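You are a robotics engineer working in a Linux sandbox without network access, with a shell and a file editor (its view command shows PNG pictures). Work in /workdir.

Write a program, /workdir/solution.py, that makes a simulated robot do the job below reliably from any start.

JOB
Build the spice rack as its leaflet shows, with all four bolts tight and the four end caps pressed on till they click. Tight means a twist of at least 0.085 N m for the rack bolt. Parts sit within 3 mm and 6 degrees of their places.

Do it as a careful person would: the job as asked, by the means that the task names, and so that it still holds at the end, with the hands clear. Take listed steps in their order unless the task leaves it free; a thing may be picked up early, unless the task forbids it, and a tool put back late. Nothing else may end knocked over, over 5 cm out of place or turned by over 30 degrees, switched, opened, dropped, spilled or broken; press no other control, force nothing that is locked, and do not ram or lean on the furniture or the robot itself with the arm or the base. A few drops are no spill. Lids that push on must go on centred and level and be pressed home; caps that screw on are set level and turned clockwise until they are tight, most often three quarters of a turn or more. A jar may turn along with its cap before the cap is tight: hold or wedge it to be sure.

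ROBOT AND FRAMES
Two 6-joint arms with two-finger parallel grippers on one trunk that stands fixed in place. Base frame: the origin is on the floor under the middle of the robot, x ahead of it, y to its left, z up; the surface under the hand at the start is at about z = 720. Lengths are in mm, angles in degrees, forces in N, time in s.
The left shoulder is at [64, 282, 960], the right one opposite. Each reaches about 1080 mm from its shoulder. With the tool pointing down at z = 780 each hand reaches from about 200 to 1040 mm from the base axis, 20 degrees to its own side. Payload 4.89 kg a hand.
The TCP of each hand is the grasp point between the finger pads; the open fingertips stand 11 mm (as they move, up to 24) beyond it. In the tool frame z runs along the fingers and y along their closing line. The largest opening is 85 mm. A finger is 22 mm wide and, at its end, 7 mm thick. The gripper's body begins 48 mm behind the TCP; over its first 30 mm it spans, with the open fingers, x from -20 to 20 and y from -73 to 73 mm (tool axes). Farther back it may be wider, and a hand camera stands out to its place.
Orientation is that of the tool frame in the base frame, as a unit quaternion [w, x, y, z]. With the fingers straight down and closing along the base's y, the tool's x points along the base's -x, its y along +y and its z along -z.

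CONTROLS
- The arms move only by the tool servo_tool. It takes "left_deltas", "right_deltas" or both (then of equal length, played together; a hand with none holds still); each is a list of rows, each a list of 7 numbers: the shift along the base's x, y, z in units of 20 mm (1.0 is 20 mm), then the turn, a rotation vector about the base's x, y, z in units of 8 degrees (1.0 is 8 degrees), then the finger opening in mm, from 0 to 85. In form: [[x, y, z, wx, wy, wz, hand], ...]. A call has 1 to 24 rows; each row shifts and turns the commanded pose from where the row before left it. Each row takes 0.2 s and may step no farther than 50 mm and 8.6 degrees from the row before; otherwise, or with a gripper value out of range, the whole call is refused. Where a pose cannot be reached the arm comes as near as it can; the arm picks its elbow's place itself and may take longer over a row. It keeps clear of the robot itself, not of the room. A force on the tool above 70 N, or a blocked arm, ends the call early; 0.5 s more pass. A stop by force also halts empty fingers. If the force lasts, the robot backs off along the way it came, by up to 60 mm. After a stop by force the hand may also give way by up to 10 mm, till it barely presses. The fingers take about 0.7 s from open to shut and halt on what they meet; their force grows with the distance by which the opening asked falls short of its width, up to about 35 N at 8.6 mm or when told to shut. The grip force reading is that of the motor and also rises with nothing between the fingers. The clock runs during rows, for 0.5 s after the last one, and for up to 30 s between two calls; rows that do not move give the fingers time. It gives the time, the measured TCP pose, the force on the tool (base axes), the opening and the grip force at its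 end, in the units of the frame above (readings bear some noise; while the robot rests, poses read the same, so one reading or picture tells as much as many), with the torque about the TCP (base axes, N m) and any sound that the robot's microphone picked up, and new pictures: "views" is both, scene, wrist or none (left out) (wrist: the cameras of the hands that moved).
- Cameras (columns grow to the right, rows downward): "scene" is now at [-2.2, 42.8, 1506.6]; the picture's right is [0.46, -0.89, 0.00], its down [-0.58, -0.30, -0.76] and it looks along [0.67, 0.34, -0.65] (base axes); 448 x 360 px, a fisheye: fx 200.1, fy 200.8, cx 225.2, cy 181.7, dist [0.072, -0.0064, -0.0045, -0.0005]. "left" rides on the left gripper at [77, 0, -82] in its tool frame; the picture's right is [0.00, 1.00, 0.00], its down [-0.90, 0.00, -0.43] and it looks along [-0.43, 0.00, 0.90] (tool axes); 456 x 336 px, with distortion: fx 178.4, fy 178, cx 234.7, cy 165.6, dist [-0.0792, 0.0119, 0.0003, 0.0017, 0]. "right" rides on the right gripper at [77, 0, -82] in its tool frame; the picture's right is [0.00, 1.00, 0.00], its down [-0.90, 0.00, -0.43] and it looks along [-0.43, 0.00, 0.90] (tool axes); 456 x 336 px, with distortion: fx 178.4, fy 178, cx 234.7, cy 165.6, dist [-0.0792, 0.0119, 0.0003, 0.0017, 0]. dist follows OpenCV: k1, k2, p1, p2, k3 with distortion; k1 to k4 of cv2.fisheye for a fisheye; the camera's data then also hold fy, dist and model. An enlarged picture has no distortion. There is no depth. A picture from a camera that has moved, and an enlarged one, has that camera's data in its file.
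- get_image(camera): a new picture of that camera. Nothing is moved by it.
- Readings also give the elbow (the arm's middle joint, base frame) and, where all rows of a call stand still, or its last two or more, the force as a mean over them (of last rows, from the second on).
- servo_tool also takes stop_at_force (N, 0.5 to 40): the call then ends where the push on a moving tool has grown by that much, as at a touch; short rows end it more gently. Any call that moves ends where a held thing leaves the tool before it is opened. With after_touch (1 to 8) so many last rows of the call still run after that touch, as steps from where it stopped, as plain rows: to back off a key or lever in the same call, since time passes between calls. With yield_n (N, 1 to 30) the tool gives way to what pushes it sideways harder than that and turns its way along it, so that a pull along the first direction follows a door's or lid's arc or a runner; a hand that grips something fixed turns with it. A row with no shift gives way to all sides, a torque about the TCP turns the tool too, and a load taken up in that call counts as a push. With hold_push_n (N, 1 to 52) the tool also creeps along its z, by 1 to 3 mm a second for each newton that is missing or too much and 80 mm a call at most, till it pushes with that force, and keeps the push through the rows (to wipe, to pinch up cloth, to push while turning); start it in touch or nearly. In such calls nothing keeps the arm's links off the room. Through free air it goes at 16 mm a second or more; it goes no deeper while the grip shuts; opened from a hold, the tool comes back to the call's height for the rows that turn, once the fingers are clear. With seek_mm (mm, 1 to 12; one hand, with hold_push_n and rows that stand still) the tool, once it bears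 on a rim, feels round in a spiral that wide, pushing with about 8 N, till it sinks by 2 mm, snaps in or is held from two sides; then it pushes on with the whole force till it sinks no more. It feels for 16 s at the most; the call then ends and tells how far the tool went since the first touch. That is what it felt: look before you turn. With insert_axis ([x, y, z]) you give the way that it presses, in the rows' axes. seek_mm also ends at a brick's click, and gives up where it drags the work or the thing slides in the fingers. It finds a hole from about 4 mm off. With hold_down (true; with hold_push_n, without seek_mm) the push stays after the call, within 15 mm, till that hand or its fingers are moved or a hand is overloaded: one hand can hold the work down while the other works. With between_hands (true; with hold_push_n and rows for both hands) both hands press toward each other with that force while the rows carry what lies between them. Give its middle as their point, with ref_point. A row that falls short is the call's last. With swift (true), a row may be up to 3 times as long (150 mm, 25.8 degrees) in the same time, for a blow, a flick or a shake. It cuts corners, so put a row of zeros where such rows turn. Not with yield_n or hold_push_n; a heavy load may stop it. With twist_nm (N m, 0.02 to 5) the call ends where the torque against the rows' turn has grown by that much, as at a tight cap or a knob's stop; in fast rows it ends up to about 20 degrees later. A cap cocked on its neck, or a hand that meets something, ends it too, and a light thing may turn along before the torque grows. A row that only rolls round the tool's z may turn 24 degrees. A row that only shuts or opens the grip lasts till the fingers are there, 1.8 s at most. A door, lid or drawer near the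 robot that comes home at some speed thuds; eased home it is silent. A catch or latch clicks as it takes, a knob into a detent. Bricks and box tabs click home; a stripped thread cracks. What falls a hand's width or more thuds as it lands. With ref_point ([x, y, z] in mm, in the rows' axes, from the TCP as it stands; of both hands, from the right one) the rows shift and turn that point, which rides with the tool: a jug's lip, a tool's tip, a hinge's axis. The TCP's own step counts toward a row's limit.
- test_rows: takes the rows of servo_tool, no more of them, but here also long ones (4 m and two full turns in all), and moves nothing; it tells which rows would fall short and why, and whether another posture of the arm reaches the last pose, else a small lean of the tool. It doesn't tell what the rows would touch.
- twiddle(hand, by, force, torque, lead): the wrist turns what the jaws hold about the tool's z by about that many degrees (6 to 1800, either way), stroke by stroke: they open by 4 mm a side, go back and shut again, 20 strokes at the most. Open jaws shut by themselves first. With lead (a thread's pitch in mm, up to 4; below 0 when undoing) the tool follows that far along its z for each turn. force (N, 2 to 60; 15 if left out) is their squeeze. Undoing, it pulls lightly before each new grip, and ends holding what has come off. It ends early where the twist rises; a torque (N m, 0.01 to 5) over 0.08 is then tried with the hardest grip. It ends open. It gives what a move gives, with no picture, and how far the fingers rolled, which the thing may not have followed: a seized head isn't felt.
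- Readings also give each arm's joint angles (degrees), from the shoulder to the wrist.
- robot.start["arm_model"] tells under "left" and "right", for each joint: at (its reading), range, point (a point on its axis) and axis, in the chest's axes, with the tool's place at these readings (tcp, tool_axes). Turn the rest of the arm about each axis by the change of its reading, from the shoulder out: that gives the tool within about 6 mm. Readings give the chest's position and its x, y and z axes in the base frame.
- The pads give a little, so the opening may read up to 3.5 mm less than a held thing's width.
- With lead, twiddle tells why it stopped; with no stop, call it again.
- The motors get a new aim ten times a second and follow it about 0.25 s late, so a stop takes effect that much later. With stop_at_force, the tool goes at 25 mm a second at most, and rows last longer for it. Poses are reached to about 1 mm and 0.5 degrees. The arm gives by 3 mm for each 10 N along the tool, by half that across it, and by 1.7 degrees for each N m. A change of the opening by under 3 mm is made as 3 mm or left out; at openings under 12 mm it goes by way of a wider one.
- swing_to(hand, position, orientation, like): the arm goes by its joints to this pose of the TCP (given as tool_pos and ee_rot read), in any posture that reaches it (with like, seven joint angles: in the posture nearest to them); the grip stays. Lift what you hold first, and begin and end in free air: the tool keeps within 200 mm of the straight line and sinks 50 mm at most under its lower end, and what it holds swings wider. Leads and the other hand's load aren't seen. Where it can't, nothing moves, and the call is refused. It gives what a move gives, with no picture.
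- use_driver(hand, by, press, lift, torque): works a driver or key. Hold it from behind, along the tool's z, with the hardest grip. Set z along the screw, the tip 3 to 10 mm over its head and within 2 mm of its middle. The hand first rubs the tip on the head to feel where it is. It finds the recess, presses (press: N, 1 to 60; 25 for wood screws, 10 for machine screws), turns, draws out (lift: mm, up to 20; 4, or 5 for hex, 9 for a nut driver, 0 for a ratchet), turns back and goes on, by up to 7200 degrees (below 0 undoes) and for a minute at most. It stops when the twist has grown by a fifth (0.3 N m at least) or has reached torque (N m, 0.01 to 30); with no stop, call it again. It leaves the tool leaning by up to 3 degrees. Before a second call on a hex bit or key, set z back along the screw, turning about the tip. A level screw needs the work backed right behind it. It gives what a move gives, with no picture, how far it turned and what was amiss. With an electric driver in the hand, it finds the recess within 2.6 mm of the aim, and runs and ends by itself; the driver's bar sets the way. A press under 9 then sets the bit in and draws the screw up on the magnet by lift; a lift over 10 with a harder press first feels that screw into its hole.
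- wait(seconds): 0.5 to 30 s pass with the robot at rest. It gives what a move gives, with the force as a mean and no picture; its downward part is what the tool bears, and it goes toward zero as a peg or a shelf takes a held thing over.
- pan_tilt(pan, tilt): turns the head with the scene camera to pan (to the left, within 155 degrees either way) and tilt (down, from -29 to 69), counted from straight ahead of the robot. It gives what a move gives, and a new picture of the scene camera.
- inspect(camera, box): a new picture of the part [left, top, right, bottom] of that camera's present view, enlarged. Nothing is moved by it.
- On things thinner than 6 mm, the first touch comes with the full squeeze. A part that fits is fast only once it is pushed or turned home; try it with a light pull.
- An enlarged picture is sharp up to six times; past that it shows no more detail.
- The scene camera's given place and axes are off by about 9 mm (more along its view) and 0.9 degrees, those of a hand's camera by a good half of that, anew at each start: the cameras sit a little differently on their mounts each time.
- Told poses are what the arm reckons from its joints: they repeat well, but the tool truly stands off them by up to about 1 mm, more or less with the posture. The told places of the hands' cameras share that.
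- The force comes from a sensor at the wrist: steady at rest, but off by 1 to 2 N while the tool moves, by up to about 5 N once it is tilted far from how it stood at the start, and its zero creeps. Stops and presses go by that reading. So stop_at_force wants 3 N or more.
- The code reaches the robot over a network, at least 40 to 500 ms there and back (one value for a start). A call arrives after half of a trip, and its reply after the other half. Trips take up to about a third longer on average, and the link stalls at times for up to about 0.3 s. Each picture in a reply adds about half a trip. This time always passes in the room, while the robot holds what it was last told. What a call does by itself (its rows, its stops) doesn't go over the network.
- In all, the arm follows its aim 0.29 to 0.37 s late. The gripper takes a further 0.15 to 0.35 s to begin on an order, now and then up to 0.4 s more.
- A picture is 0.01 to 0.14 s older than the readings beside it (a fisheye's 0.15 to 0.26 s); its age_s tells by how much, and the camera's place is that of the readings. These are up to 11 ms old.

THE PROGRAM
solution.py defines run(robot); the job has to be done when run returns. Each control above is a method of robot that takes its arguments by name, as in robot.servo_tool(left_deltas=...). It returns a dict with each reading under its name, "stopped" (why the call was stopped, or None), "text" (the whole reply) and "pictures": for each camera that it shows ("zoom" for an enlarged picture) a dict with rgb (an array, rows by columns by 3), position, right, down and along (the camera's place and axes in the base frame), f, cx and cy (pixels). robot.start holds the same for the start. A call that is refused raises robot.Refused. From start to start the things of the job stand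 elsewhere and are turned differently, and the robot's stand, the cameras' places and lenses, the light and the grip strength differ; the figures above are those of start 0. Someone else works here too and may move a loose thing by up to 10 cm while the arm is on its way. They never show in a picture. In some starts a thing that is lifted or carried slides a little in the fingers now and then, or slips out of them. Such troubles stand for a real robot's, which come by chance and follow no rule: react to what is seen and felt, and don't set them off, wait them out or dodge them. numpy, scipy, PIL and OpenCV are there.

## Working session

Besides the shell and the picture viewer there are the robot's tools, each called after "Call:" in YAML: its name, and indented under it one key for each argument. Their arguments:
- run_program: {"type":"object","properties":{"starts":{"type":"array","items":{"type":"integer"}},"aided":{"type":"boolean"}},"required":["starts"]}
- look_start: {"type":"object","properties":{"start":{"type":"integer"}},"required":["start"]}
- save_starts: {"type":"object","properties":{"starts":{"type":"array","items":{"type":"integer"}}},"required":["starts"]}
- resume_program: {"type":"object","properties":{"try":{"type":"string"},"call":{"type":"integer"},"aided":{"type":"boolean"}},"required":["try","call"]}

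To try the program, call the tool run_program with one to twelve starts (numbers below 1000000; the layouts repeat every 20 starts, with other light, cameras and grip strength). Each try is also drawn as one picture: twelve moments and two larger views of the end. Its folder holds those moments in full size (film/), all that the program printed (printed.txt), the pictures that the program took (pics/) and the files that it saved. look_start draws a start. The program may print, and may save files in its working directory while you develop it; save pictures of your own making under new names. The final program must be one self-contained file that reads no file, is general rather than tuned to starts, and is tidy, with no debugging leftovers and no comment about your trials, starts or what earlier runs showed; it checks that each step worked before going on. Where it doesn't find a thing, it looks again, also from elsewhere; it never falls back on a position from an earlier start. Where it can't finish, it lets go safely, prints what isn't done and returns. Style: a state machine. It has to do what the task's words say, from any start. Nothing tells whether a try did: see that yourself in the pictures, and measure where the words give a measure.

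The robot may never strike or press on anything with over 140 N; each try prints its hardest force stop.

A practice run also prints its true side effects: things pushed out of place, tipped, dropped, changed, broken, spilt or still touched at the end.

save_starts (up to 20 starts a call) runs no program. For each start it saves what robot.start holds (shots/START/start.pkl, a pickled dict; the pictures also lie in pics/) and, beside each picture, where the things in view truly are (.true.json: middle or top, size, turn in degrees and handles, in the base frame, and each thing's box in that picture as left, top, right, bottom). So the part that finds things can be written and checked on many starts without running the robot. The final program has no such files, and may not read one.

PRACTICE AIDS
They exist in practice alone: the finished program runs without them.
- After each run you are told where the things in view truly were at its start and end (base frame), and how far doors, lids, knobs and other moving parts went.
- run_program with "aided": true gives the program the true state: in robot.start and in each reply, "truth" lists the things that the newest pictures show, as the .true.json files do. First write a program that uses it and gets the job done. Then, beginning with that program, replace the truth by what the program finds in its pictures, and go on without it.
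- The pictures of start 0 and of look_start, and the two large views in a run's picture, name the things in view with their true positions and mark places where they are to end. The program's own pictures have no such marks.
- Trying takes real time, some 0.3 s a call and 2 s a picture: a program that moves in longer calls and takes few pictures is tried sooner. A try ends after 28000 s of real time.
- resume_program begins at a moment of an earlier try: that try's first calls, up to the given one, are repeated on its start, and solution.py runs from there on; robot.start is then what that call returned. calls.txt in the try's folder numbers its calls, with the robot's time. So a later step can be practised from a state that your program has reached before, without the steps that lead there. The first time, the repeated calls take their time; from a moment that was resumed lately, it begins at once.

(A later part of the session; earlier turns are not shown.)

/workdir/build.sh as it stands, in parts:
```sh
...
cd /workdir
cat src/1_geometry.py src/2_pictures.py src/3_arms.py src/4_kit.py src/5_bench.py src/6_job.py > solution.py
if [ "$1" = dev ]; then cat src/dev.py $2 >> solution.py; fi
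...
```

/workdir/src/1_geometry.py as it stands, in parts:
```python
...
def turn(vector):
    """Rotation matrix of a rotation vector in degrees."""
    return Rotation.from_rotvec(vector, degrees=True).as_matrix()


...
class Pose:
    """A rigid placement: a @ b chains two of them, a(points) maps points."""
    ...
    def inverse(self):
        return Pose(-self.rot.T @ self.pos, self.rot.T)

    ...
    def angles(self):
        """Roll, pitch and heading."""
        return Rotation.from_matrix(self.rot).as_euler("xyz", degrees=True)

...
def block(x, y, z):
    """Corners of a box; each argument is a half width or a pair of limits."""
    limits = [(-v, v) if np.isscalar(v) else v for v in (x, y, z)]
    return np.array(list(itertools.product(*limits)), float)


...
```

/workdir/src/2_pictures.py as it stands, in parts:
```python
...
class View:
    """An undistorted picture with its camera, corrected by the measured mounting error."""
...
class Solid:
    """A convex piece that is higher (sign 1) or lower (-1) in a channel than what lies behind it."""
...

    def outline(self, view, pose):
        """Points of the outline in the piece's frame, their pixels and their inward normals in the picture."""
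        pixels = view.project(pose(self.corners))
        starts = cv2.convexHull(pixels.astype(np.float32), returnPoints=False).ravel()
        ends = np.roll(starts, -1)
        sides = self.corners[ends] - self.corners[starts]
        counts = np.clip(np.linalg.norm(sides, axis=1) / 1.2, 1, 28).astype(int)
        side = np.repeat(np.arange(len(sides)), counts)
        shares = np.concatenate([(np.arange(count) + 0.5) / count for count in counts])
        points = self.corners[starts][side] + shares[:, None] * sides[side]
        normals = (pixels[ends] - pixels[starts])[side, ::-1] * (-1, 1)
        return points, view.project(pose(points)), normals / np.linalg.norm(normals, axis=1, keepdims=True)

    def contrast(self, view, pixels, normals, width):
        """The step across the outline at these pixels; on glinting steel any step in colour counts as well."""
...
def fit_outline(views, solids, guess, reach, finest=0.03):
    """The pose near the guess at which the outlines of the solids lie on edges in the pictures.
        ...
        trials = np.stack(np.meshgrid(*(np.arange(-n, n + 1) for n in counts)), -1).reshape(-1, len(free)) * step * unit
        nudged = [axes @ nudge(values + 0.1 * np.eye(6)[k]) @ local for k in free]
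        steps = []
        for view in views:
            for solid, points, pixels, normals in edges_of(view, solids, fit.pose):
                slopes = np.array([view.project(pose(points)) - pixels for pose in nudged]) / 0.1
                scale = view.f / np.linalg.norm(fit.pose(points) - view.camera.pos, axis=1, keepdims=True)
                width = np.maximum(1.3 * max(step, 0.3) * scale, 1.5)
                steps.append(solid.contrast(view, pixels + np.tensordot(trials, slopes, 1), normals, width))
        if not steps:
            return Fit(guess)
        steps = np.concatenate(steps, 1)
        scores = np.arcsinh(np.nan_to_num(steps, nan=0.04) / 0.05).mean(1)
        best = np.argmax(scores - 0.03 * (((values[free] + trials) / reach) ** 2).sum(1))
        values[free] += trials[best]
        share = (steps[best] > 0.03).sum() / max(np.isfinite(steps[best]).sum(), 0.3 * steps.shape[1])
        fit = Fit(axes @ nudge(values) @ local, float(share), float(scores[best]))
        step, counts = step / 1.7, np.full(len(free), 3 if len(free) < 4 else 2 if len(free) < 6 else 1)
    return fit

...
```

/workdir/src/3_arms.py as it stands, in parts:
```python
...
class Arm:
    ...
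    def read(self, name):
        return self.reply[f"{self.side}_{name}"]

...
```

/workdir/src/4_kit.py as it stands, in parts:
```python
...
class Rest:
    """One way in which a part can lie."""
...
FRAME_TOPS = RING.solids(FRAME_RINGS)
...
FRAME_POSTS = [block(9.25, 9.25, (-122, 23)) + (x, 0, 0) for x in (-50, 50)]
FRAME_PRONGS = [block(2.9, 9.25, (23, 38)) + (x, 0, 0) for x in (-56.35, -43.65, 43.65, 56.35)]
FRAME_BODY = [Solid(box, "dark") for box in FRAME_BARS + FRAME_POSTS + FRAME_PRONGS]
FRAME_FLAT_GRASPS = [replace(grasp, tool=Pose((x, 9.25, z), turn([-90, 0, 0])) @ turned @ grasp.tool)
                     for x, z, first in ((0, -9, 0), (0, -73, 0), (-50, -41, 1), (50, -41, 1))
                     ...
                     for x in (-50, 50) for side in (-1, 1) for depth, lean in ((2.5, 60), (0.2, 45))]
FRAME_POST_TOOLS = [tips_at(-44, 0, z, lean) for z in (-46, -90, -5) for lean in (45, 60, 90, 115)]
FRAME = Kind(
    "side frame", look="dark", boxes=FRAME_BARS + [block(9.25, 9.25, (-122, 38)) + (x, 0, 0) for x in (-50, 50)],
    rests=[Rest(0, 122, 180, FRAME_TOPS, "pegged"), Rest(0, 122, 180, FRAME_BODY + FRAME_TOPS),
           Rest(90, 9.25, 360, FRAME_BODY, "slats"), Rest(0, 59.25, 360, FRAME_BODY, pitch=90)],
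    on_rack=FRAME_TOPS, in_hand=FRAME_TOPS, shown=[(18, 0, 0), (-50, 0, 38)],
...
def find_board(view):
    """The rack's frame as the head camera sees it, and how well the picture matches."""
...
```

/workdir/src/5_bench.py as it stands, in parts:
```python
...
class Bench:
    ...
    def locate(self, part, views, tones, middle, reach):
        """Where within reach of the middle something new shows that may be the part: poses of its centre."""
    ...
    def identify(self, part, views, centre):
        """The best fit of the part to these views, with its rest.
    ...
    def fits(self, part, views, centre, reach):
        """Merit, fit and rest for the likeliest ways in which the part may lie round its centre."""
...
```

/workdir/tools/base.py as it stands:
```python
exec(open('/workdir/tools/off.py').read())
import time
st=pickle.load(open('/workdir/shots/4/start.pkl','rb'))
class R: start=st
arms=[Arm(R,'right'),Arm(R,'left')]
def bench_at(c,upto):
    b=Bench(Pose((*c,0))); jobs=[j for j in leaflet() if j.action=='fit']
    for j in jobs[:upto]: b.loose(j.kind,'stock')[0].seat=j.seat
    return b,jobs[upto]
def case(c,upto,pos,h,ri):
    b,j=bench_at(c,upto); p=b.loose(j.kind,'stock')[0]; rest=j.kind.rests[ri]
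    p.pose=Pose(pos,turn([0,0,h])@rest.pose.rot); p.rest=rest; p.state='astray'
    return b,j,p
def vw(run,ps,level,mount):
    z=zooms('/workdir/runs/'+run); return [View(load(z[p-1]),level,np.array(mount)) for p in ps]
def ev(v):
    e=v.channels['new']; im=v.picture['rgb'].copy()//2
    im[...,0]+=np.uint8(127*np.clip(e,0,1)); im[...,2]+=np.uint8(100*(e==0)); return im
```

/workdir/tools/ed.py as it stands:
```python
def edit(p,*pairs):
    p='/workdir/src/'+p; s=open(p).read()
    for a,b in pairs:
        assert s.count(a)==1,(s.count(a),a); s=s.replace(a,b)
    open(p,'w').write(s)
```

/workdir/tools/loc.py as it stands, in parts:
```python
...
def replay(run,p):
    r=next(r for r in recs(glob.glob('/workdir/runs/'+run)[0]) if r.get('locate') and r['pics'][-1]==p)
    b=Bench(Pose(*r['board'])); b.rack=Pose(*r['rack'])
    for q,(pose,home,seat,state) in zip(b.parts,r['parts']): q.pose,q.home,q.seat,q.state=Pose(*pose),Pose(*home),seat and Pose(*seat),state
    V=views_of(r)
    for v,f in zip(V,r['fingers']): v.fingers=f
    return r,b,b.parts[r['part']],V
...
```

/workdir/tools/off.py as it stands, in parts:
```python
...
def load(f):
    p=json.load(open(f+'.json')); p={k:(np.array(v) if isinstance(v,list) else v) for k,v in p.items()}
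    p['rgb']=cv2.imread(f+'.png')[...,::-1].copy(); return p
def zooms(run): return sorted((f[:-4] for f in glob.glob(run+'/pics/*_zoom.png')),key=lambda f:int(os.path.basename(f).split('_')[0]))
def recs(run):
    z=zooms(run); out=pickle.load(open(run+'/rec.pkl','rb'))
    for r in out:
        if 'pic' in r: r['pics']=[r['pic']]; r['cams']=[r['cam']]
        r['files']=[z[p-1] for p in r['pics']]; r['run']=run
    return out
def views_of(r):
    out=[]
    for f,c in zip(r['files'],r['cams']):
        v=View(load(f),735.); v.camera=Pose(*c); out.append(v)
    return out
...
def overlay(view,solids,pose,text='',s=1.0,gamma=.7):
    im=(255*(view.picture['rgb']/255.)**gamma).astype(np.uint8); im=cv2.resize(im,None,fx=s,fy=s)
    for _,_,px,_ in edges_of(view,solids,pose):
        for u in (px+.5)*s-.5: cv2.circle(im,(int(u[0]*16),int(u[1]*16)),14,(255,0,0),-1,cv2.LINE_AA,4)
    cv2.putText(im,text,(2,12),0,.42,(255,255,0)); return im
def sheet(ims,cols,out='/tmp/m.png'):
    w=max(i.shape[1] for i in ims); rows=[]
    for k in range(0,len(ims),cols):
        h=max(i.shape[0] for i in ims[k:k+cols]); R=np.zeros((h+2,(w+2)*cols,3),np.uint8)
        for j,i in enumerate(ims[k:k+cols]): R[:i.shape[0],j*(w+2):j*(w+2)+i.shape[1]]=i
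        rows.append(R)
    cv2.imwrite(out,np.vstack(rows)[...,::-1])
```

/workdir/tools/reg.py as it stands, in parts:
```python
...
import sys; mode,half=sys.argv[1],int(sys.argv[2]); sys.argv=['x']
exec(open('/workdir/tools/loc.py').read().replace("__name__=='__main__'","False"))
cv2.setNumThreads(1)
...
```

View /tmp/m.png

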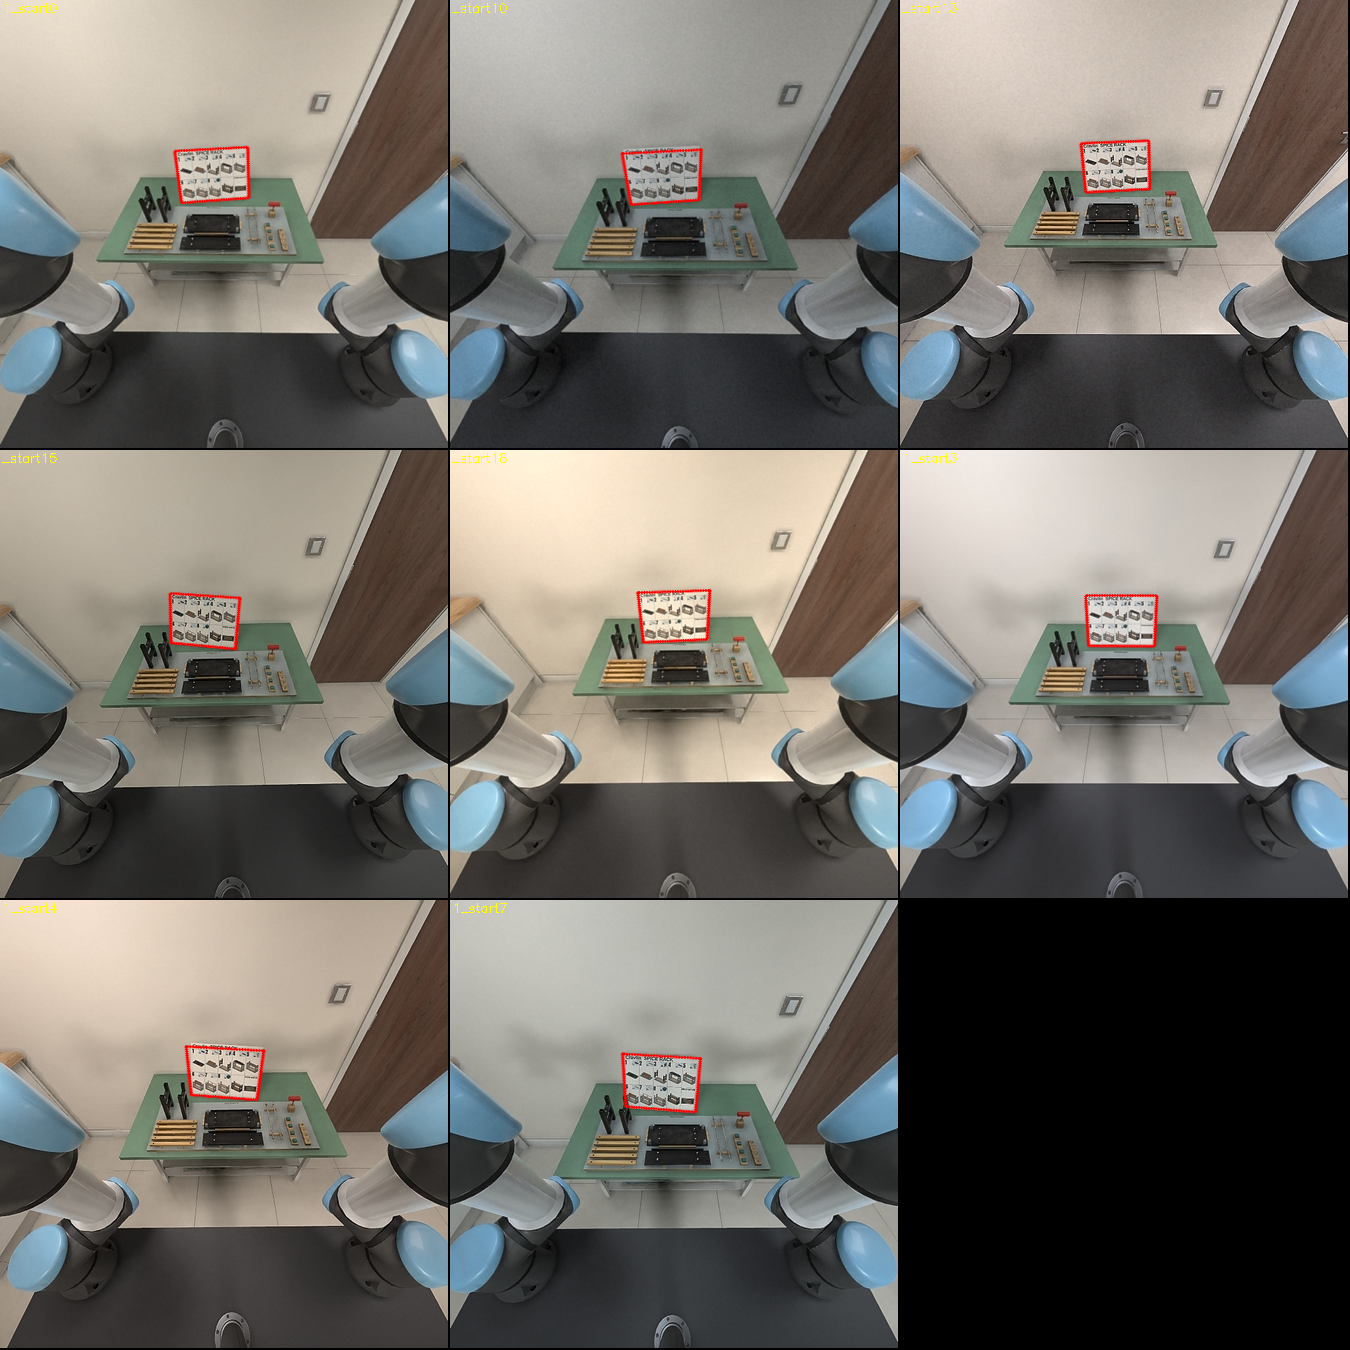

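```bash
cd /workdir && cat > /tmp/lf3.py <<'EOF'
exec(open('/workdir/tools/off.py').read())
ims=[]
for s in (10,13,18,0,7,4):
    run='/workdir/runs/041_start%d'%s
    z=zooms(run)
    v=View(load(z[0]),735.)
    pose,score=find_board(v)
    R=[r for r in recs(run) if r.get('locate') and r['reach']>100][:3]
    board=Pose(*R[0]['board'])
    views=[w for r in R for w in views_of(r)]
    for lean in (55,60,65,70,75):
        S=[Solid(Pose(rot=turn([0,-lean,0]))(block((0,297),210,0.5)),"light")]
        f=fit_outline([v],S,pose@Pose((220,40,-15)),(60,110,0,0,0,14),0.6)
        rel=pose.inverse()@f.pose
        g=fit_outline(views,S,board@rel,(20,20,0,0,0,4),0.3)
        r=board.inverse()@g.pose
        print(s,lean,'head',rel.pos[:2],'%.1f %.2f'%(rel.yaw,f.score),'wrist',r.pos[:2],'%.1f'%r.yaw,'%.2f %.2f'%(g.score,g.share))
        if lean==65: ims+= [overlay(w,S,g.pose,str(s),.5,1) for w in views[4:8]]
sheet(ims,6)
EOF
python3 /tmp/lf3.py
```

```text
10 55 head [233.96  44.97] 6.0 1.00 wrist [255.87  67.38] -0.0 0.68 0.46
10 60 head [225.83  56.67] 6.0 0.87 wrist [250.24  62.03] 1.5 0.35 0.30
10 65 head [226.59  56.85] 5.9 1.09 wrist [237.58  64.01] 5.1 0.22 0.18
10 70 head [228.78  57.25] 6.2 1.25 wrist [248.68  64.57] 2.7 0.24 0.21
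10 75 head [232.91  56.93] 6.0 1.33 wrist [260.37  67.27] -0.4 0.69 0.45
13 55 head [232.06 -25.56] 4.8 1.57 wrist [259.91 -16.16] -0.7 0.49 0.40
13 60 head [228.76 -26.44] 4.9 1.57 wrist [254.43 -21.29] 1.0 0.31 0.28
13 65 head [228.05 -27.18] 5.3 1.41 wrist [244.81 -17.82] 3.3 0.23 0.21
13 70 head [228.62 -28.05] 4.1 1.25 wrist [249.48 -20.7 ] 4.9 0.23 0.23
13 75 head [232.07 -27.65] 3.7 1.16 wrist [259.3  -11.26] -0.1 0.34 0.30
18 55 head [178.9    4.77] 7.1 0.80 wrist [186.12  15.25] 4.9 0.90 0.50
18 60 head [198.04  14.05] 1.3 0.97 wrist [184.97  18.9 ] 4.9 1.26 0.73
18 65 head [201.32  14.89] 1.7 1.17 wrist [186.57  19.51] 4.7 1.27 0.67
18 70 head [204.1   14.82] 2.2 1.19 wrist [186.29  20.07] 5.0 1.10 0.56
18 75 head [204.04  16.11] 0.5 1.05 wrist [186.46  19.45] 4.9 0.98 0.52
0 55 head [227.58  -0.04] 8.0 1.45 wrist [220.16 -11.2 ] 7.6 1.33 0.79
0 60 head [226.06  -1.55] 8.6 1.53 wrist [219.48  -8.79] 7.8 1.60 0.94
0 65 head [224.93  -2.72] 8.7 1.41 wrist [219.64  -7.74] 7.5 1.46 0.87
0 70 head [227.27  -2.11] 8.1 1.28 wrist [219.86  -6.61] 7.5 1.29 0.77
0 75 head [232.92  -0.32] 6.2 1.09 wrist [219.72  -6.09] 7.5 1.12 0.68
7 55 head [223.97  99.17] -8.9 1.06 wrist [209.93 100.2 ] -5.5 1.38 0.73
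7 60 head [217.27  98.8 ] -5.5 1.28 wrist [209.94 100.52] -5.3 1.53 0.81
7 65 head [218.2   98.22] -6.7 1.35 wrist [210.58 101.61] -5.6 1.64 0.84
7 70 head [224.75 100.04] -8.3 1.23 wrist [210.63 101.64] -5.5 1.48 0.76
7 75 head [237.22  96.45] -6.4 1.03 wrist [210.46 102.78] -6.2 1.32 0.72
4 55 head [211.53  38.45] -7.5 1.11 wrist [212.76  47.64] -8.7 1.30 0.69
4 60 head [215.54  37.46] -7.9 1.15 wrist [212.43  48.55] -8.9 1.55 0.85
4 65 head [221.65  38.83] -9.7 1.19 wrist [213.34  49.38] -8.6 1.67 0.84
4 70 head [222.15  38.78] -10.6 1.16 wrist [213.48  49.36] -8.7 1.47 0.75
4 75 head [216.64  35.77] -9.0 1.24 wrist [213.77  49.68] -8.6 1.35 0.68
```

View /tmp/m.png

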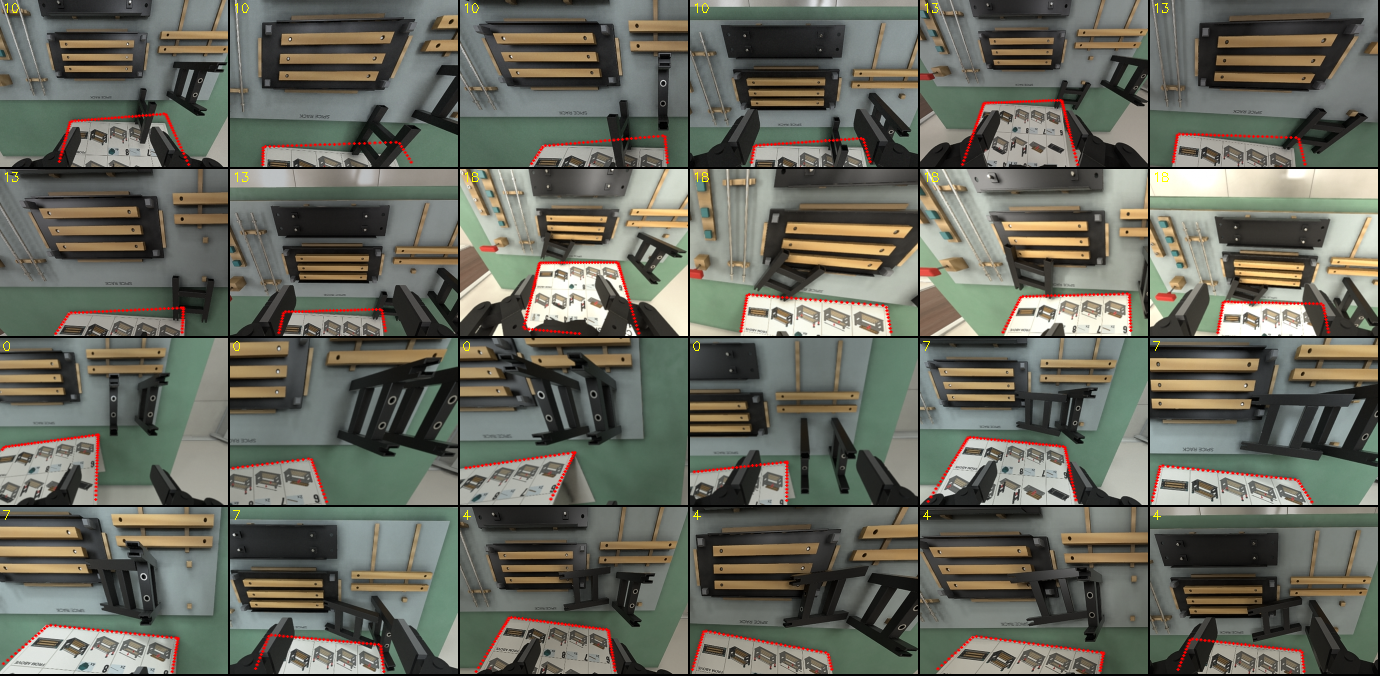

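```bash
cd /workdir && cat tools/mc.py; cat tools/loc.py
```

```text
exec(open('/workdir/tools/base.py').read())
import collections
rng=np.random.default_rng(int(sys.argv[2]) if len(sys.argv)>2 else 0)
CASES={'bolt':(7,1,60),'boltup':(7,2,60),'cap1':(15,1,60),'cap2':(15,2,60),'cap3':(15,3,60),'boltshelf':(8,1,0),'cap2shelf':(15,2,0),'slat':(1,0,35),'rod':(12,1,35),'frame':(3,1,70),'side':(3,3,70),'side2':(4,3,70),'flat':(3,2,70),'flat2':(4,2,70),'frame2':(4,1,70),'shelf':(5,1,25)}
C=[(710,80),(660,-20),(760,130),(760,30),(610,130),(610,-20),(810,-70),(810,80),(710,30)]
for name in sys.argv[1].split(','):
    upto,ri,sig=CASES[name]; res=collections.Counter(); t=time.time(); bad=[]
    while sum(res.values())<int(os.environ.get('N',24)):
        c=C[rng.integers(len(C))]; b,j=bench_at(c,upto); k=j.kind; ps=b.loose(k,'stock'); p=ps[rng.integers(len(ps))]; rest=k.rests[ri]
        xy=p.home.pos[:2]+rng.normal(0,sig,2) if sig else np.array(c)+rng.uniform((-35,-145),(35,145))
        h=rng.uniform(0,360) if k.lever<60 else p.home.heading+rng.normal(0,10)
        ok=False
        for z in ((-15,0,6,8,10.4,16,22) if sig else (133,152)):
            pose=Pose((*xy,z),yaw=h)@rest.pose; P=pose(k.points); P[:,2]=np.maximum(P[:,2],z+.5)
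            if b.distance(P,p)>0: ok=b.distance(P-(0,0,1.5),p)<0 and (k.lever>30 or b.distance([(*xy,z-1)],p)<0); break
        if not ok: continue
        p.pose,p.rest,p.state=pose,rest,'astray'; seat=b.rack@j.seat
        A=arms if upto>4 else arms[1:]
        plan=b.choose_plan({p:pose},seat,A,k.grasps); r='direct'
        if not plan and rest.use!='tip':
            plan=b.rescue_plan(p,seat,A); r='rest%d%s'%(k.rests.index(plan.rest),'r' if plan.grasp.rough else '') if plan else ''
        if not plan:
            r='drag' if b.drag_path(p,max(A,key=lambda a:min(a.slack(hand_at(*pose.pos)),120))) else 'NONE'; bad.append((r,c,(xy-c).round().tolist(),z,round(h)))
        res[r]+=1
    print(name,dict(res),'%.0fs'%(time.time()-t),*bad[:8],sep='\n    ' if bad else ' ')
"""loc.py RUN:pic ... : replay locate (+identify with I=1), sheet of evidence"""
exec(open('/workdir/tools/base.py').read())
def replay(run,p):
    r=next(r for r in recs(glob.glob('/workdir/runs/'+run)[0]) if r.get('locate') and r['pics'][-1]==p)
    b=Bench(Pose(*r['board'])); b.rack=Pose(*r['rack'])
    for q,(pose,home,seat,state) in zip(b.parts,r['parts']): q.pose,q.home,q.seat,q.state=Pose(*pose),Pose(*home),seat and Pose(*seat),state
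    V=views_of(r)
    for v,f in zip(V,r['fingers']): v.fingers=f
    return r,b,b.parts[r['part']],V
if __name__=='__main__':
    ims=[]; S=float(os.environ.get('S',.7))
    for a in sys.argv[1:]:
        run,ps=a.split(':')
        for p in map(int,ps.split(',')):
            r,b,part,V=replay(run,p); t=time.time(); k=part.kind
            f=b.locate(part,V,r['tones'],r['middle'],r['reach']); out='%s p%d %s -> %s'%(run,p,k.name,[(q.pos.round().tolist(),q.angles.round().tolist()) for q in f]); fit=None
            if f and os.environ.get('I'):
                fit,rest=b.identify(part,V,f[0]); mid={'slat':-7,'side frame':-42,'upper shelf':3.3,'bolt':-8.5,'guard rod':0,'end cap':-9.3}[k.name]; c=fit.pose((0,0,mid))+(0,0,735)
                T=min(r['truths'],key=lambda t:np.linalg.norm(t['centre']-c),default=None)
                out+='\n     %s %s rest %s %.2f/%.2f'%(fit.pose.pos.round(1),fit.pose.angles.round(),rest and k.rests.index(rest),fit.score,fit.share)+(' T-d %s tilt %s'%((T['centre']-c).round(1),T['tilt']) if T else '')
            print(out,'%.0fs'%(time.time()-t),flush=True)
            for v in V:
                im=ev(v) if not os.environ.get('RAW') else (255*(v.picture['rgb']/255.)**.7).astype(np.uint8)
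                if fit and rest:
                    for _,_,px,_ in edges_of(v,rest.outline,fit.pose):
                        for u in px: cv2.circle(im,(int(u[0]),int(u[1])),1,(0,255,0),-1)
                elif f and not k.small:
                    for u in v.project(f[0](k.core-k.centre)): cv2.circle(im,(int(u[0]),int(u[1])),1,(0,255,0),-1)
                for q in f if k.small else (): cv2.circle(im,tuple(int(u) for u in v.project(q.pos)),int(12*v.scale),(255,255,0),1)
                ims.append(cv2.resize(im,None,fx=S,fy=S,interpolation=cv2.INTER_AREA))
            cv2.putText(ims[-len(V)],'%s p%d'%(run[-2:],p),(2,12),0,.42,(255,255,0)); ims+=[ims[-1]*0]*(4-len(V))
    sheet(ims,4)
```

```bash
cd /workdir && for s in 7 0; do echo "=== $s"; sed -n '/DROP/,$p' runs/041_start$s/log.txt | grep -v "settled\|find_missing\|share 1.00\|rack True\|JOB\|locate\|identify" | cut -c1-170 | head -48; done
```

```text
=== 7
 208 #104 DROP side frame row 6 of 22 [664.66 217.32 333.42]
 210 #105 TROUBLE in carry dropped on purpose
 210 #105     at [654.5 143.9 332.9] h180.00 from [681.77 330.15 122.  ] to [ 610.56 -154.84  130.  ]
 214 #108   measure side frame p29 [6.42 7.34 0.  ] h-0.12 share 0.23 T-d [-6.3  1.6  1. ] yaw -90.0 tilt 7
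 263 #122   examine p36 False [687. 216.  84.] cpu 39
 334 #136   examine p43 True [686.2 125.1  29.5] [116.   4.  -1.] rest 2 T-d [-0.2 -0.8  0.1] yaw 98.0 tilt 116 cpu 79
 406 #151   examine p50 True [681.8 254.2 122.3] [-7. -0.  0.] rest 1 T-d [ 0.2 -0.2  0.4] yaw -90.0 tilt 7 cpu 121
 444 #155   plan left o36 c0 y0 t7 s275 y-0 t0 s115 cpu 121
 461 #162   hold p53 [ 0.17 -0.    0.  ] share 0.57 raw [ 0.17 -0.    0.  ] T-d [-0.4 -0.3  0.1] yaw -90.0 tilt 0
 472 #167     feel True gap 0.1 o 18.9 F [0.0, 0.1, -1.9] T [-0.01, -0.11, 0.01]
 476 #171   plan left o30 c0 y89 t8 s258 y-135 t20 s191 rest 2 [639.63  29.46  36.25] h135.02 cpu 124
 494 #177 TROUBLE in pick the fingers did not get hold of the side frame
 548 #193   examine p61 True [686.5 128.3  18.7] [92. -0. -3.] rest 2 T-d [ 0.4 -0.3  0.7] yaw 90.0 tilt 92 cpu 160
 548 #193   plan left o32 c0 y-93 t32 s200 y45 t60 s234 rest 1 [699.88 160.07 122.  ] h-44.98 cpu 161
 590 #197 TROUBLE in pick the fingers did not get hold of the side frame
 646 #213   examine p68 True [686.5 128.4  18.8] [92. -0. -3.] rest 2 T-d [ 0.4 -0.3  0.7] yaw 90.0 tilt 92 cpu 198
 646 #213   plan left o32 c0 y87 t32 s200 y-135 t60 s234 rest 1 [699.88 160.07 122.  ] h135.02 cpu 200
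 679 #216 TROUBLE in pick the fingers did not get hold of the side frame
 730 #232   examine p75 True [686.4 128.4  18.8] [92. -0. -3.] rest 2 T-d [ 0.5 -0.3  0.6] yaw 90.0 tilt 92 cpu 236
 730 #232   no plan
 730 #232   drag
 730 #232 TROUBLE in drag no side frame can be taken
 801 #248   examine p82 True [686.5 128.4  18.9] [92. -0. -3.] rest 2 T-d [ 0.5 -0.3  0.5] yaw 90.0 tilt 92 cpu 273
 801 #248   plan left o32 c0 y-93 t32 s200 y45 t60 s234 rest 1 [699.88 160.07 122.  ] h-44.98 cpu 275
 843 #253 TROUBLE in pick the fingers did not get hold of the side frame
 885 #269   examine p89 True [686.5 128.5  18.9] [92. -0. -3.] rest 2 T-d [ 0.5 -0.4  0.6] yaw 90.0 tilt 92 cpu 308
 885 #269   plan left o32 c0 y87 t32 s201 y-135 t60 s234 rest 1 [699.88 160.07 122.  ] h135.02 cpu 310
 920 #272 TROUBLE in pick the fingers did not get hold of the side frame
 970 #288   examine p96 True [686.6 128.4  18.9] [92. -0. -3.] rest 2 T-d [ 0.4 -0.3  0.4] yaw 90.0 tilt 92 cpu 352
 970 #288   plan left o30 c0 y-3 t2 s237 y135 t0 s228 rest 2 [639.63  29.46  36.25] h135.02 cpu 355
1028 #298     feel True gap 0.3 o 18.9 F [-0.1, -0.4, 0.2] T [0.24, -0.01, 0.01]
1085 #316   examine p104 True [639.8  30.3  36. ] [ 90.   0. 135.] rest 2 T-d [-0.  -0.6 -0.2] yaw 122.0 tilt 90 cpu 404
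1085 #316   plan left o32 c0 y45 t30 s224 y45 t60 s334 rest 1 [699.88 160.07 122.  ] h-44.98 cpu 406
1137 #324     feel True gap 0.4 o 18.9 F [1.9, 0.8, -1.7] T [-0.05, 0.0, 0.1]
1177 #340   examine p111 True [699.6 160.4 122.3] [  0.  -0. -45.] rest 1 T-d [ 0.2 -0.3 -0.3] yaw 45.0 tilt 0 cpu 453
1213 #344   plan left o36 c0 y-45 t0 s223 y0 t0 s280 cpu 454
1228 #351   hold p114 [-0.46  0.   -0.  ] share 0.53 raw [-0.46  0.   -0.  ] T-d [ 0.2 -0.3 -0.2] yaw 90.0 tilt 1
1240 #357     feel True gap 0.6 o 18.9 F [0.1, -0.1, -1.6] T [-0.01, 0.01, 0.01]
1283 #381   mount right [ 6.04  5.3   2.43 -0.1   0.53  0.32] level 735.20 [609.93 -19.96   0.  ] h0.02
1291 #387   plan right o85 c0 y90 t0 s357 y90 t0 s228 cpu 457
1311 #396     ['heard: thud']
1311 #396 DROP upper shelf row 3 of 10 [470.63 -19.1  228.  ]
1313 #397 TROUBLE in carry dropped on purpose
1313 #397     at [539.4 -19.4 228.2] h-89.68 from [470.09 -19.7   17.  ] to [610.02 -20.24 133.  ]
1345 #414   examine p134 True [468.1 -21.   16.1] [-0.  0. 91.] rest 1 T-d [-0.1 -0.   0.6] yaw -89.0 tilt 0 cpu 476
1369 #418   plan right o85 c0 y-89 t0 s360 y90 t0 s228 cpu 476
1392 #428   hold p137 [0. 0. 0.] share 0.68 raw [ 0.99 -0.    0.  ] T-d [0.1 0.1 1.2] yaw 89.0 tilt 0
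1408 #435     feel True gap -0.8 o 78.8 F [0.5, 0.2, -1.4] T [0.08, 0.15, -0.01]
=== 0
 240 #109 DROP side frame row 1 of 20 [781.53 340.5  261.48]
 242 #110 TROUBLE in carry dropped on purpose
 242 #110     at [782.1 340.7 332.9] h-179.77 from [781.72 340.87 122.  ] to [709.48 -55.05 130.  ]
 299 #127   examine p36 True [781.8 341.  122.1] [-0. -0.  0.] rest 1 T-d [ 0.1 -0.9 -0.1] yaw -90.0 tilt 0 cpu 41
 338 #131   plan left o36 c0 y0 t0 s186 y-0 t0 s106 cpu 41
 354 #138     STOP stopped in row 4 (left hand): the held thing left the tool; the commanded pose is now the measured one
 354 #138 TROUBLE in carry the part left the fingers
 354 #138     at [781.9 341.1 280.5] h179.89 from [781.85 340.96 122.11] to [709.34 -55.03 130.  ]
 411 #155   examine p46 True [781.6 341.3 122.2] [ 0. -0.  0.] rest 1 T-d [ 0.3 -0.5 -0.2] yaw -90.0 tilt 0 cpu 91
 450 #159   plan left o36 c0 y0 t0 s187 y-0 t0 s107 cpu 91
 461 #163     STOP stopped in row 5 (left hand): the held thing left the tool; the commanded pose is now the measured one
 461 #163 TROUBLE in pick the part left the fingers
 461 #163     at [781.3 340.6 154.2] h-179.89 from [781.57 341.3  122.2 ] to [709.39 -54.83 130.  ]
 509 #181   examine p56 True [782.1 340.9 122.1] [-0.  0.  0.] rest 1 T-d [-0.1 -0.8 -0.1] yaw -90.0 tilt 0 cpu 129
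 548 #185   plan left o36 c0 y0 t0 s185 y-0 t0 s106 cpu 129
 566 #192   hold p59 [-0.01  0.01 -6.29] share 0.71 raw [-0.01  0.01 -6.29] T-d [ 0.1 -0.  -0.3] yaw -90.0 tilt 0
 578 #197     feel True gap 0.7 o 18.8 F [-0.5, -0.5, -0.6] T [0.08, -0.09, 0.03]
 595 #207   plan left o36 c0 y0 t0 s190 y0 t0 s228 cpu 129
 614 #216     ['heard: thud']
 614 #216 DROP side frame row 4 of 15 [770.1  394.96 332.82]
 616 #217 TROUBLE in carry dropped on purpose
 616 #217     at [745.  322.4 332.6] h179.89 from [781.59 430.95 122.  ] to [709.54 215.23 130.  ]
 670 #232   examine p70 True [814.5 426.1 122.3] [ 0. -0. 13.] rest 1 T-d [ 0.4 -1.3 -0.3] yaw -78.0 tilt 0 cpu 169
 709 #236   plan left o36 c0 y13 t0 s159 y0 t0 s228 cpu 169
 726 #243   hold p73 [ 0.    0.01 -3.29] share 0.53 raw [ 0.    0.01 -3.29] T-d [ 0.7  0.1 -0. ] yaw -90.0 tilt 0
 734 #246     feel True gap 0.8 o 18.8 F [-0.2, -0.2, -0.6] T [0.24, -0.05, 0.04]
 786 #271   mount right [-0.82 -1.41 -3.92 -0.03 -0.4   0.14] level 735.10 [709.47  80.72  -0.  ] h0.08
 796 #277   plan right o85 c0 y90 t0 s214 y90 t0 s90 cpu 172
 808 #281     STOP stopped in row 5 (right hand): the held thing left the tool; the commanded pose is now the measured one
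 808 #281 TROUBLE in pick the part left the fingers
 808 #281     at [569.6  80.1  53. ] h-90.00 from [569.61  80.52  17.  ] to [709.72  80.53 133.  ]
 855 #299   examine p93 True [569.6  80.3  16. ] [  1.  -0. -90.] rest 1 T-d [ 0.4 -0.3  0.7] yaw -90.0 tilt 0 cpu 191
 880 #303   plan right o85 c0 y90 t1 s215 y90 t0 s90 cpu 191
 900 #311   hold p96 [0. 0. 0.] share 0.27 raw [ 0.57  0.   -0.  ] T-d [-0.1 -0.9  1.2] yaw -90.0 tilt 1
 916 #317     feel True gap -0.8 o 78.8 F [-0.3, 0.2, -2.0] T [-0.11, -0.08, 0.02]
 923 #321   finish
 929 #322 END jobs left 0 cpu 192
```

```bash
cd /workdir && cp -r src old/src_041 && cat tools/base.py && python3 - <<'EOF'
exec(open('/workdir/tools/ed.py').read())
edit('2_pictures.py',
('''    def outline(self, view, pose):
        """Points of the outline''','''    def faces_away(self, view, pose):
        """Whether this is a flat mark that the camera sees from behind or edge on."""
        eye = pose.inverse()(view.camera.pos) - self.corners[0]
        return not np.ptp(self.corners[:, 2]) and eye[2] < 0.15 * np.linalg.norm(eye)

    def outline(self, view, pose):
        """Points of the outline'''),
('''                steps.append(solid.contrast(view, pixels + np.tensordot(trials, slopes, 1), normals, width))
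''','''                steps.append(solid.contrast(view, pixels + np.tensordot(trials, slopes, 1), normals, width))
                if solid.faces_away(view, fit.pose):
                    steps[-1][:] = np.nan
'''))
edit('4_kit.py',
('for lean in (45, 60, 90, 115)]','for lean in (45, 60, 90, 120)]'),
('FRAME_BARS + FRAME_POSTS + FRAME_PRONGS]\n','FRAME_BARS + FRAME_POSTS + FRAME_PRONGS] + FRAME_TOPS\n'),
('''Rest(0, 122, 180, FRAME_BODY + FRAME_TOPS),
           Rest(90, 9.25, 360, FRAME_BODY, "slats"), Rest(0, 59.25, 360, FRAME_BODY, pitch=90)],''',
'''Rest(0, 122, 180, FRAME_BODY),
           Rest(90, 9.25, 360, FRAME_BODY, "slats"), Rest(0, 59.25, 360, FRAME_BODY, pitch=90),
           Rest(180, 38, 180, FRAME_BODY, "poised")],'''))
EOF
cat > /tmp/idn.py <<'EOF'
__name__='x'
exec(open('/workdir/tools/loc.py').read())
for a in sys.argv[1:]:
    run,ps=a.split(':')
    for p in map(int,ps.split(',')):
        r,b,part,V=replay('041_start'+run,p); k=part.kind
        f=b.locate(part,V,r['tones'],r['middle'],r['reach'])
        fit,rest=b.identify(part,V,f[0])
        c=fit.pose@Pose(k.centre)
        print(a,p,len(V),fit.pose.pos.round(),fit.pose.angles.round(),k.rests.index(rest),'%.2f/%.2f'%(fit.score,fit.share),' | ',*('r%d z%s %.2f'%(k.rests.index(x[2]),x[1].pose.rot[:,2].round(1),x[1].score) for x in b.fits(part,V,c,3)),flush=True)
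EOF
python3 /tmp/idn.py 10:45,119,131,138 13:91 18:41 7:43,50,61,104,111 0:36,70
```

```text
exec(open('/workdir/tools/off.py').read())
import time
st=pickle.load(open('/workdir/shots/4/start.pkl','rb'))
class R: start=st
arms=[Arm(R,'right'),Arm(R,'left')]
def bench_at(c,upto):
    b=Bench(Pose((*c,0))); jobs=[j for j in leaflet() if j.action=='fit']
    for j in jobs[:upto]: b.loose(j.kind,'stock')[0].seat=j.seat
    return b,jobs[upto]
def case(c,upto,pos,h,ri):
    b,j=bench_at(c,upto); p=b.loose(j.kind,'stock')[0]; rest=j.kind.rests[ri]
    p.pose=Pose(pos,turn([0,0,h])@rest.pose.rot); p.rest=rest; p.state='astray'
    return b,j,p
def vw(run,ps,level,mount):
    z=zooms('/workdir/runs/'+run); return [View(load(z[p-1]),level,np.array(mount)) for p in ps]
def ev(v):
    e=v.channels['new']; im=v.picture['rgb'].copy()//2
    im[...,0]+=np.uint8(127*np.clip(e,0,1)); im[...,2]+=np.uint8(100*(e==0)); return im
10:45,119,131,138 45 4 [890. 182.  49.] [-179.   82.  179.] 3 0.96/0.70  |  r3 z[ 1.  -0.  -0.1] 0.96 r3 z[-1.   0.   0.1] 0.81
10:45,119,131,138 119 3 [890. 181.  48.] [-176.   82. -178.] 3 0.89/0.49  |  r3 z[ 1.  -0.  -0.1] 0.89 r3 z[-1.   0.   0.1] 0.73
10:45,119,131,138 131 3 [659. 164.  52.] [-180.   -0.  180.] 4 0.95/0.55  |  r4 z[-0. -0. -1.] 0.95 r4 z[-0. -0. -1.] 0.95 r1 z[ 0. -0.  1.] 0.77
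10:45,119,131,138 138 3 [660. 165.  52.] [-180.    0.  180.] 4 1.08/0.91  |  r4 z[ 0. -0. -1.] 1.08 r4 z[ 0. -0. -1.] 1.08 r1 z[-0.  0.  1.] 0.90
13:91 91 2 [1049.  299.    3.] [94.  0. 85.] 2 0.82/0.53  |  r2 z[ 1.  -0.1 -0.1] 0.82 r2 z[-1.   0.1  0.1] 0.55
18:41 41 4 [ 946. -117.   12.] [103.   5.  69.] 2 0.94/0.83  |  r2 z[ 0.9 -0.4 -0.2] 0.94 r2 z[-0.9  0.4  0.2] 0.73
7:43,50,61,104,111 43 3 [686. 125.  29.] [116.   4.  -1.] 2 1.00/0.81  |  r2 z[-0.  -0.9 -0.4] 1.00 r2 z[0.  0.9 0.5] 0.72
7:43,50,61,104,111 50 3 [682. 254. 122.] [-7. -0.  0.] 1 1.42/0.89  |  r1 z[-0.   0.1  1. ] 1.42 r1 z[-0.   0.1  1. ] 1.42 r4 z[-0.  -0.1 -1. ] 0.97
7:43,50,61,104,111 61 3 [687. 128.  19.] [92. -0. -3.] 2 1.17/0.86  |  r2 z[-0. -1. -0.] 1.17 r2 z[0.1 1.  0. ] 0.83
7:43,50,61,104,111 104 4 [640.  30.  36.] [ 90.   0. 135.] 2 1.03/0.91  |  r2 z[ 0.7  0.7 -0. ] 1.03 r2 z[-0.7 -0.7 -0. ] 0.77
7:43,50,61,104,111 111 3 [700. 160. 122.] [  0.  -0. -45.] 1 1.64/0.92  |  r1 z[-0.  0.  1.] 1.64 r1 z[-0.  0.  1.] 1.64 r4 z[ 0. -0. -1.] 1.13
0:36,70 36 3 [782. 341. 122.] [-0. -0.  0.] 1 1.35/0.87  |  r1 z[-0.  0.  1.] 1.35 r1 z[-0.  0.  1.] 1.35 r4 z[ 0. -0. -1.] 0.97
0:36,70 70 3 [814. 426. 122.] [ 0. -0. 13.] 1 1.52/0.94  |  r1 z[-0. -0.  1.] 1.51 r1 z[-0. -0.  1.] 1.51 r4 z[ 0.  0. -1.] 1.05
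```

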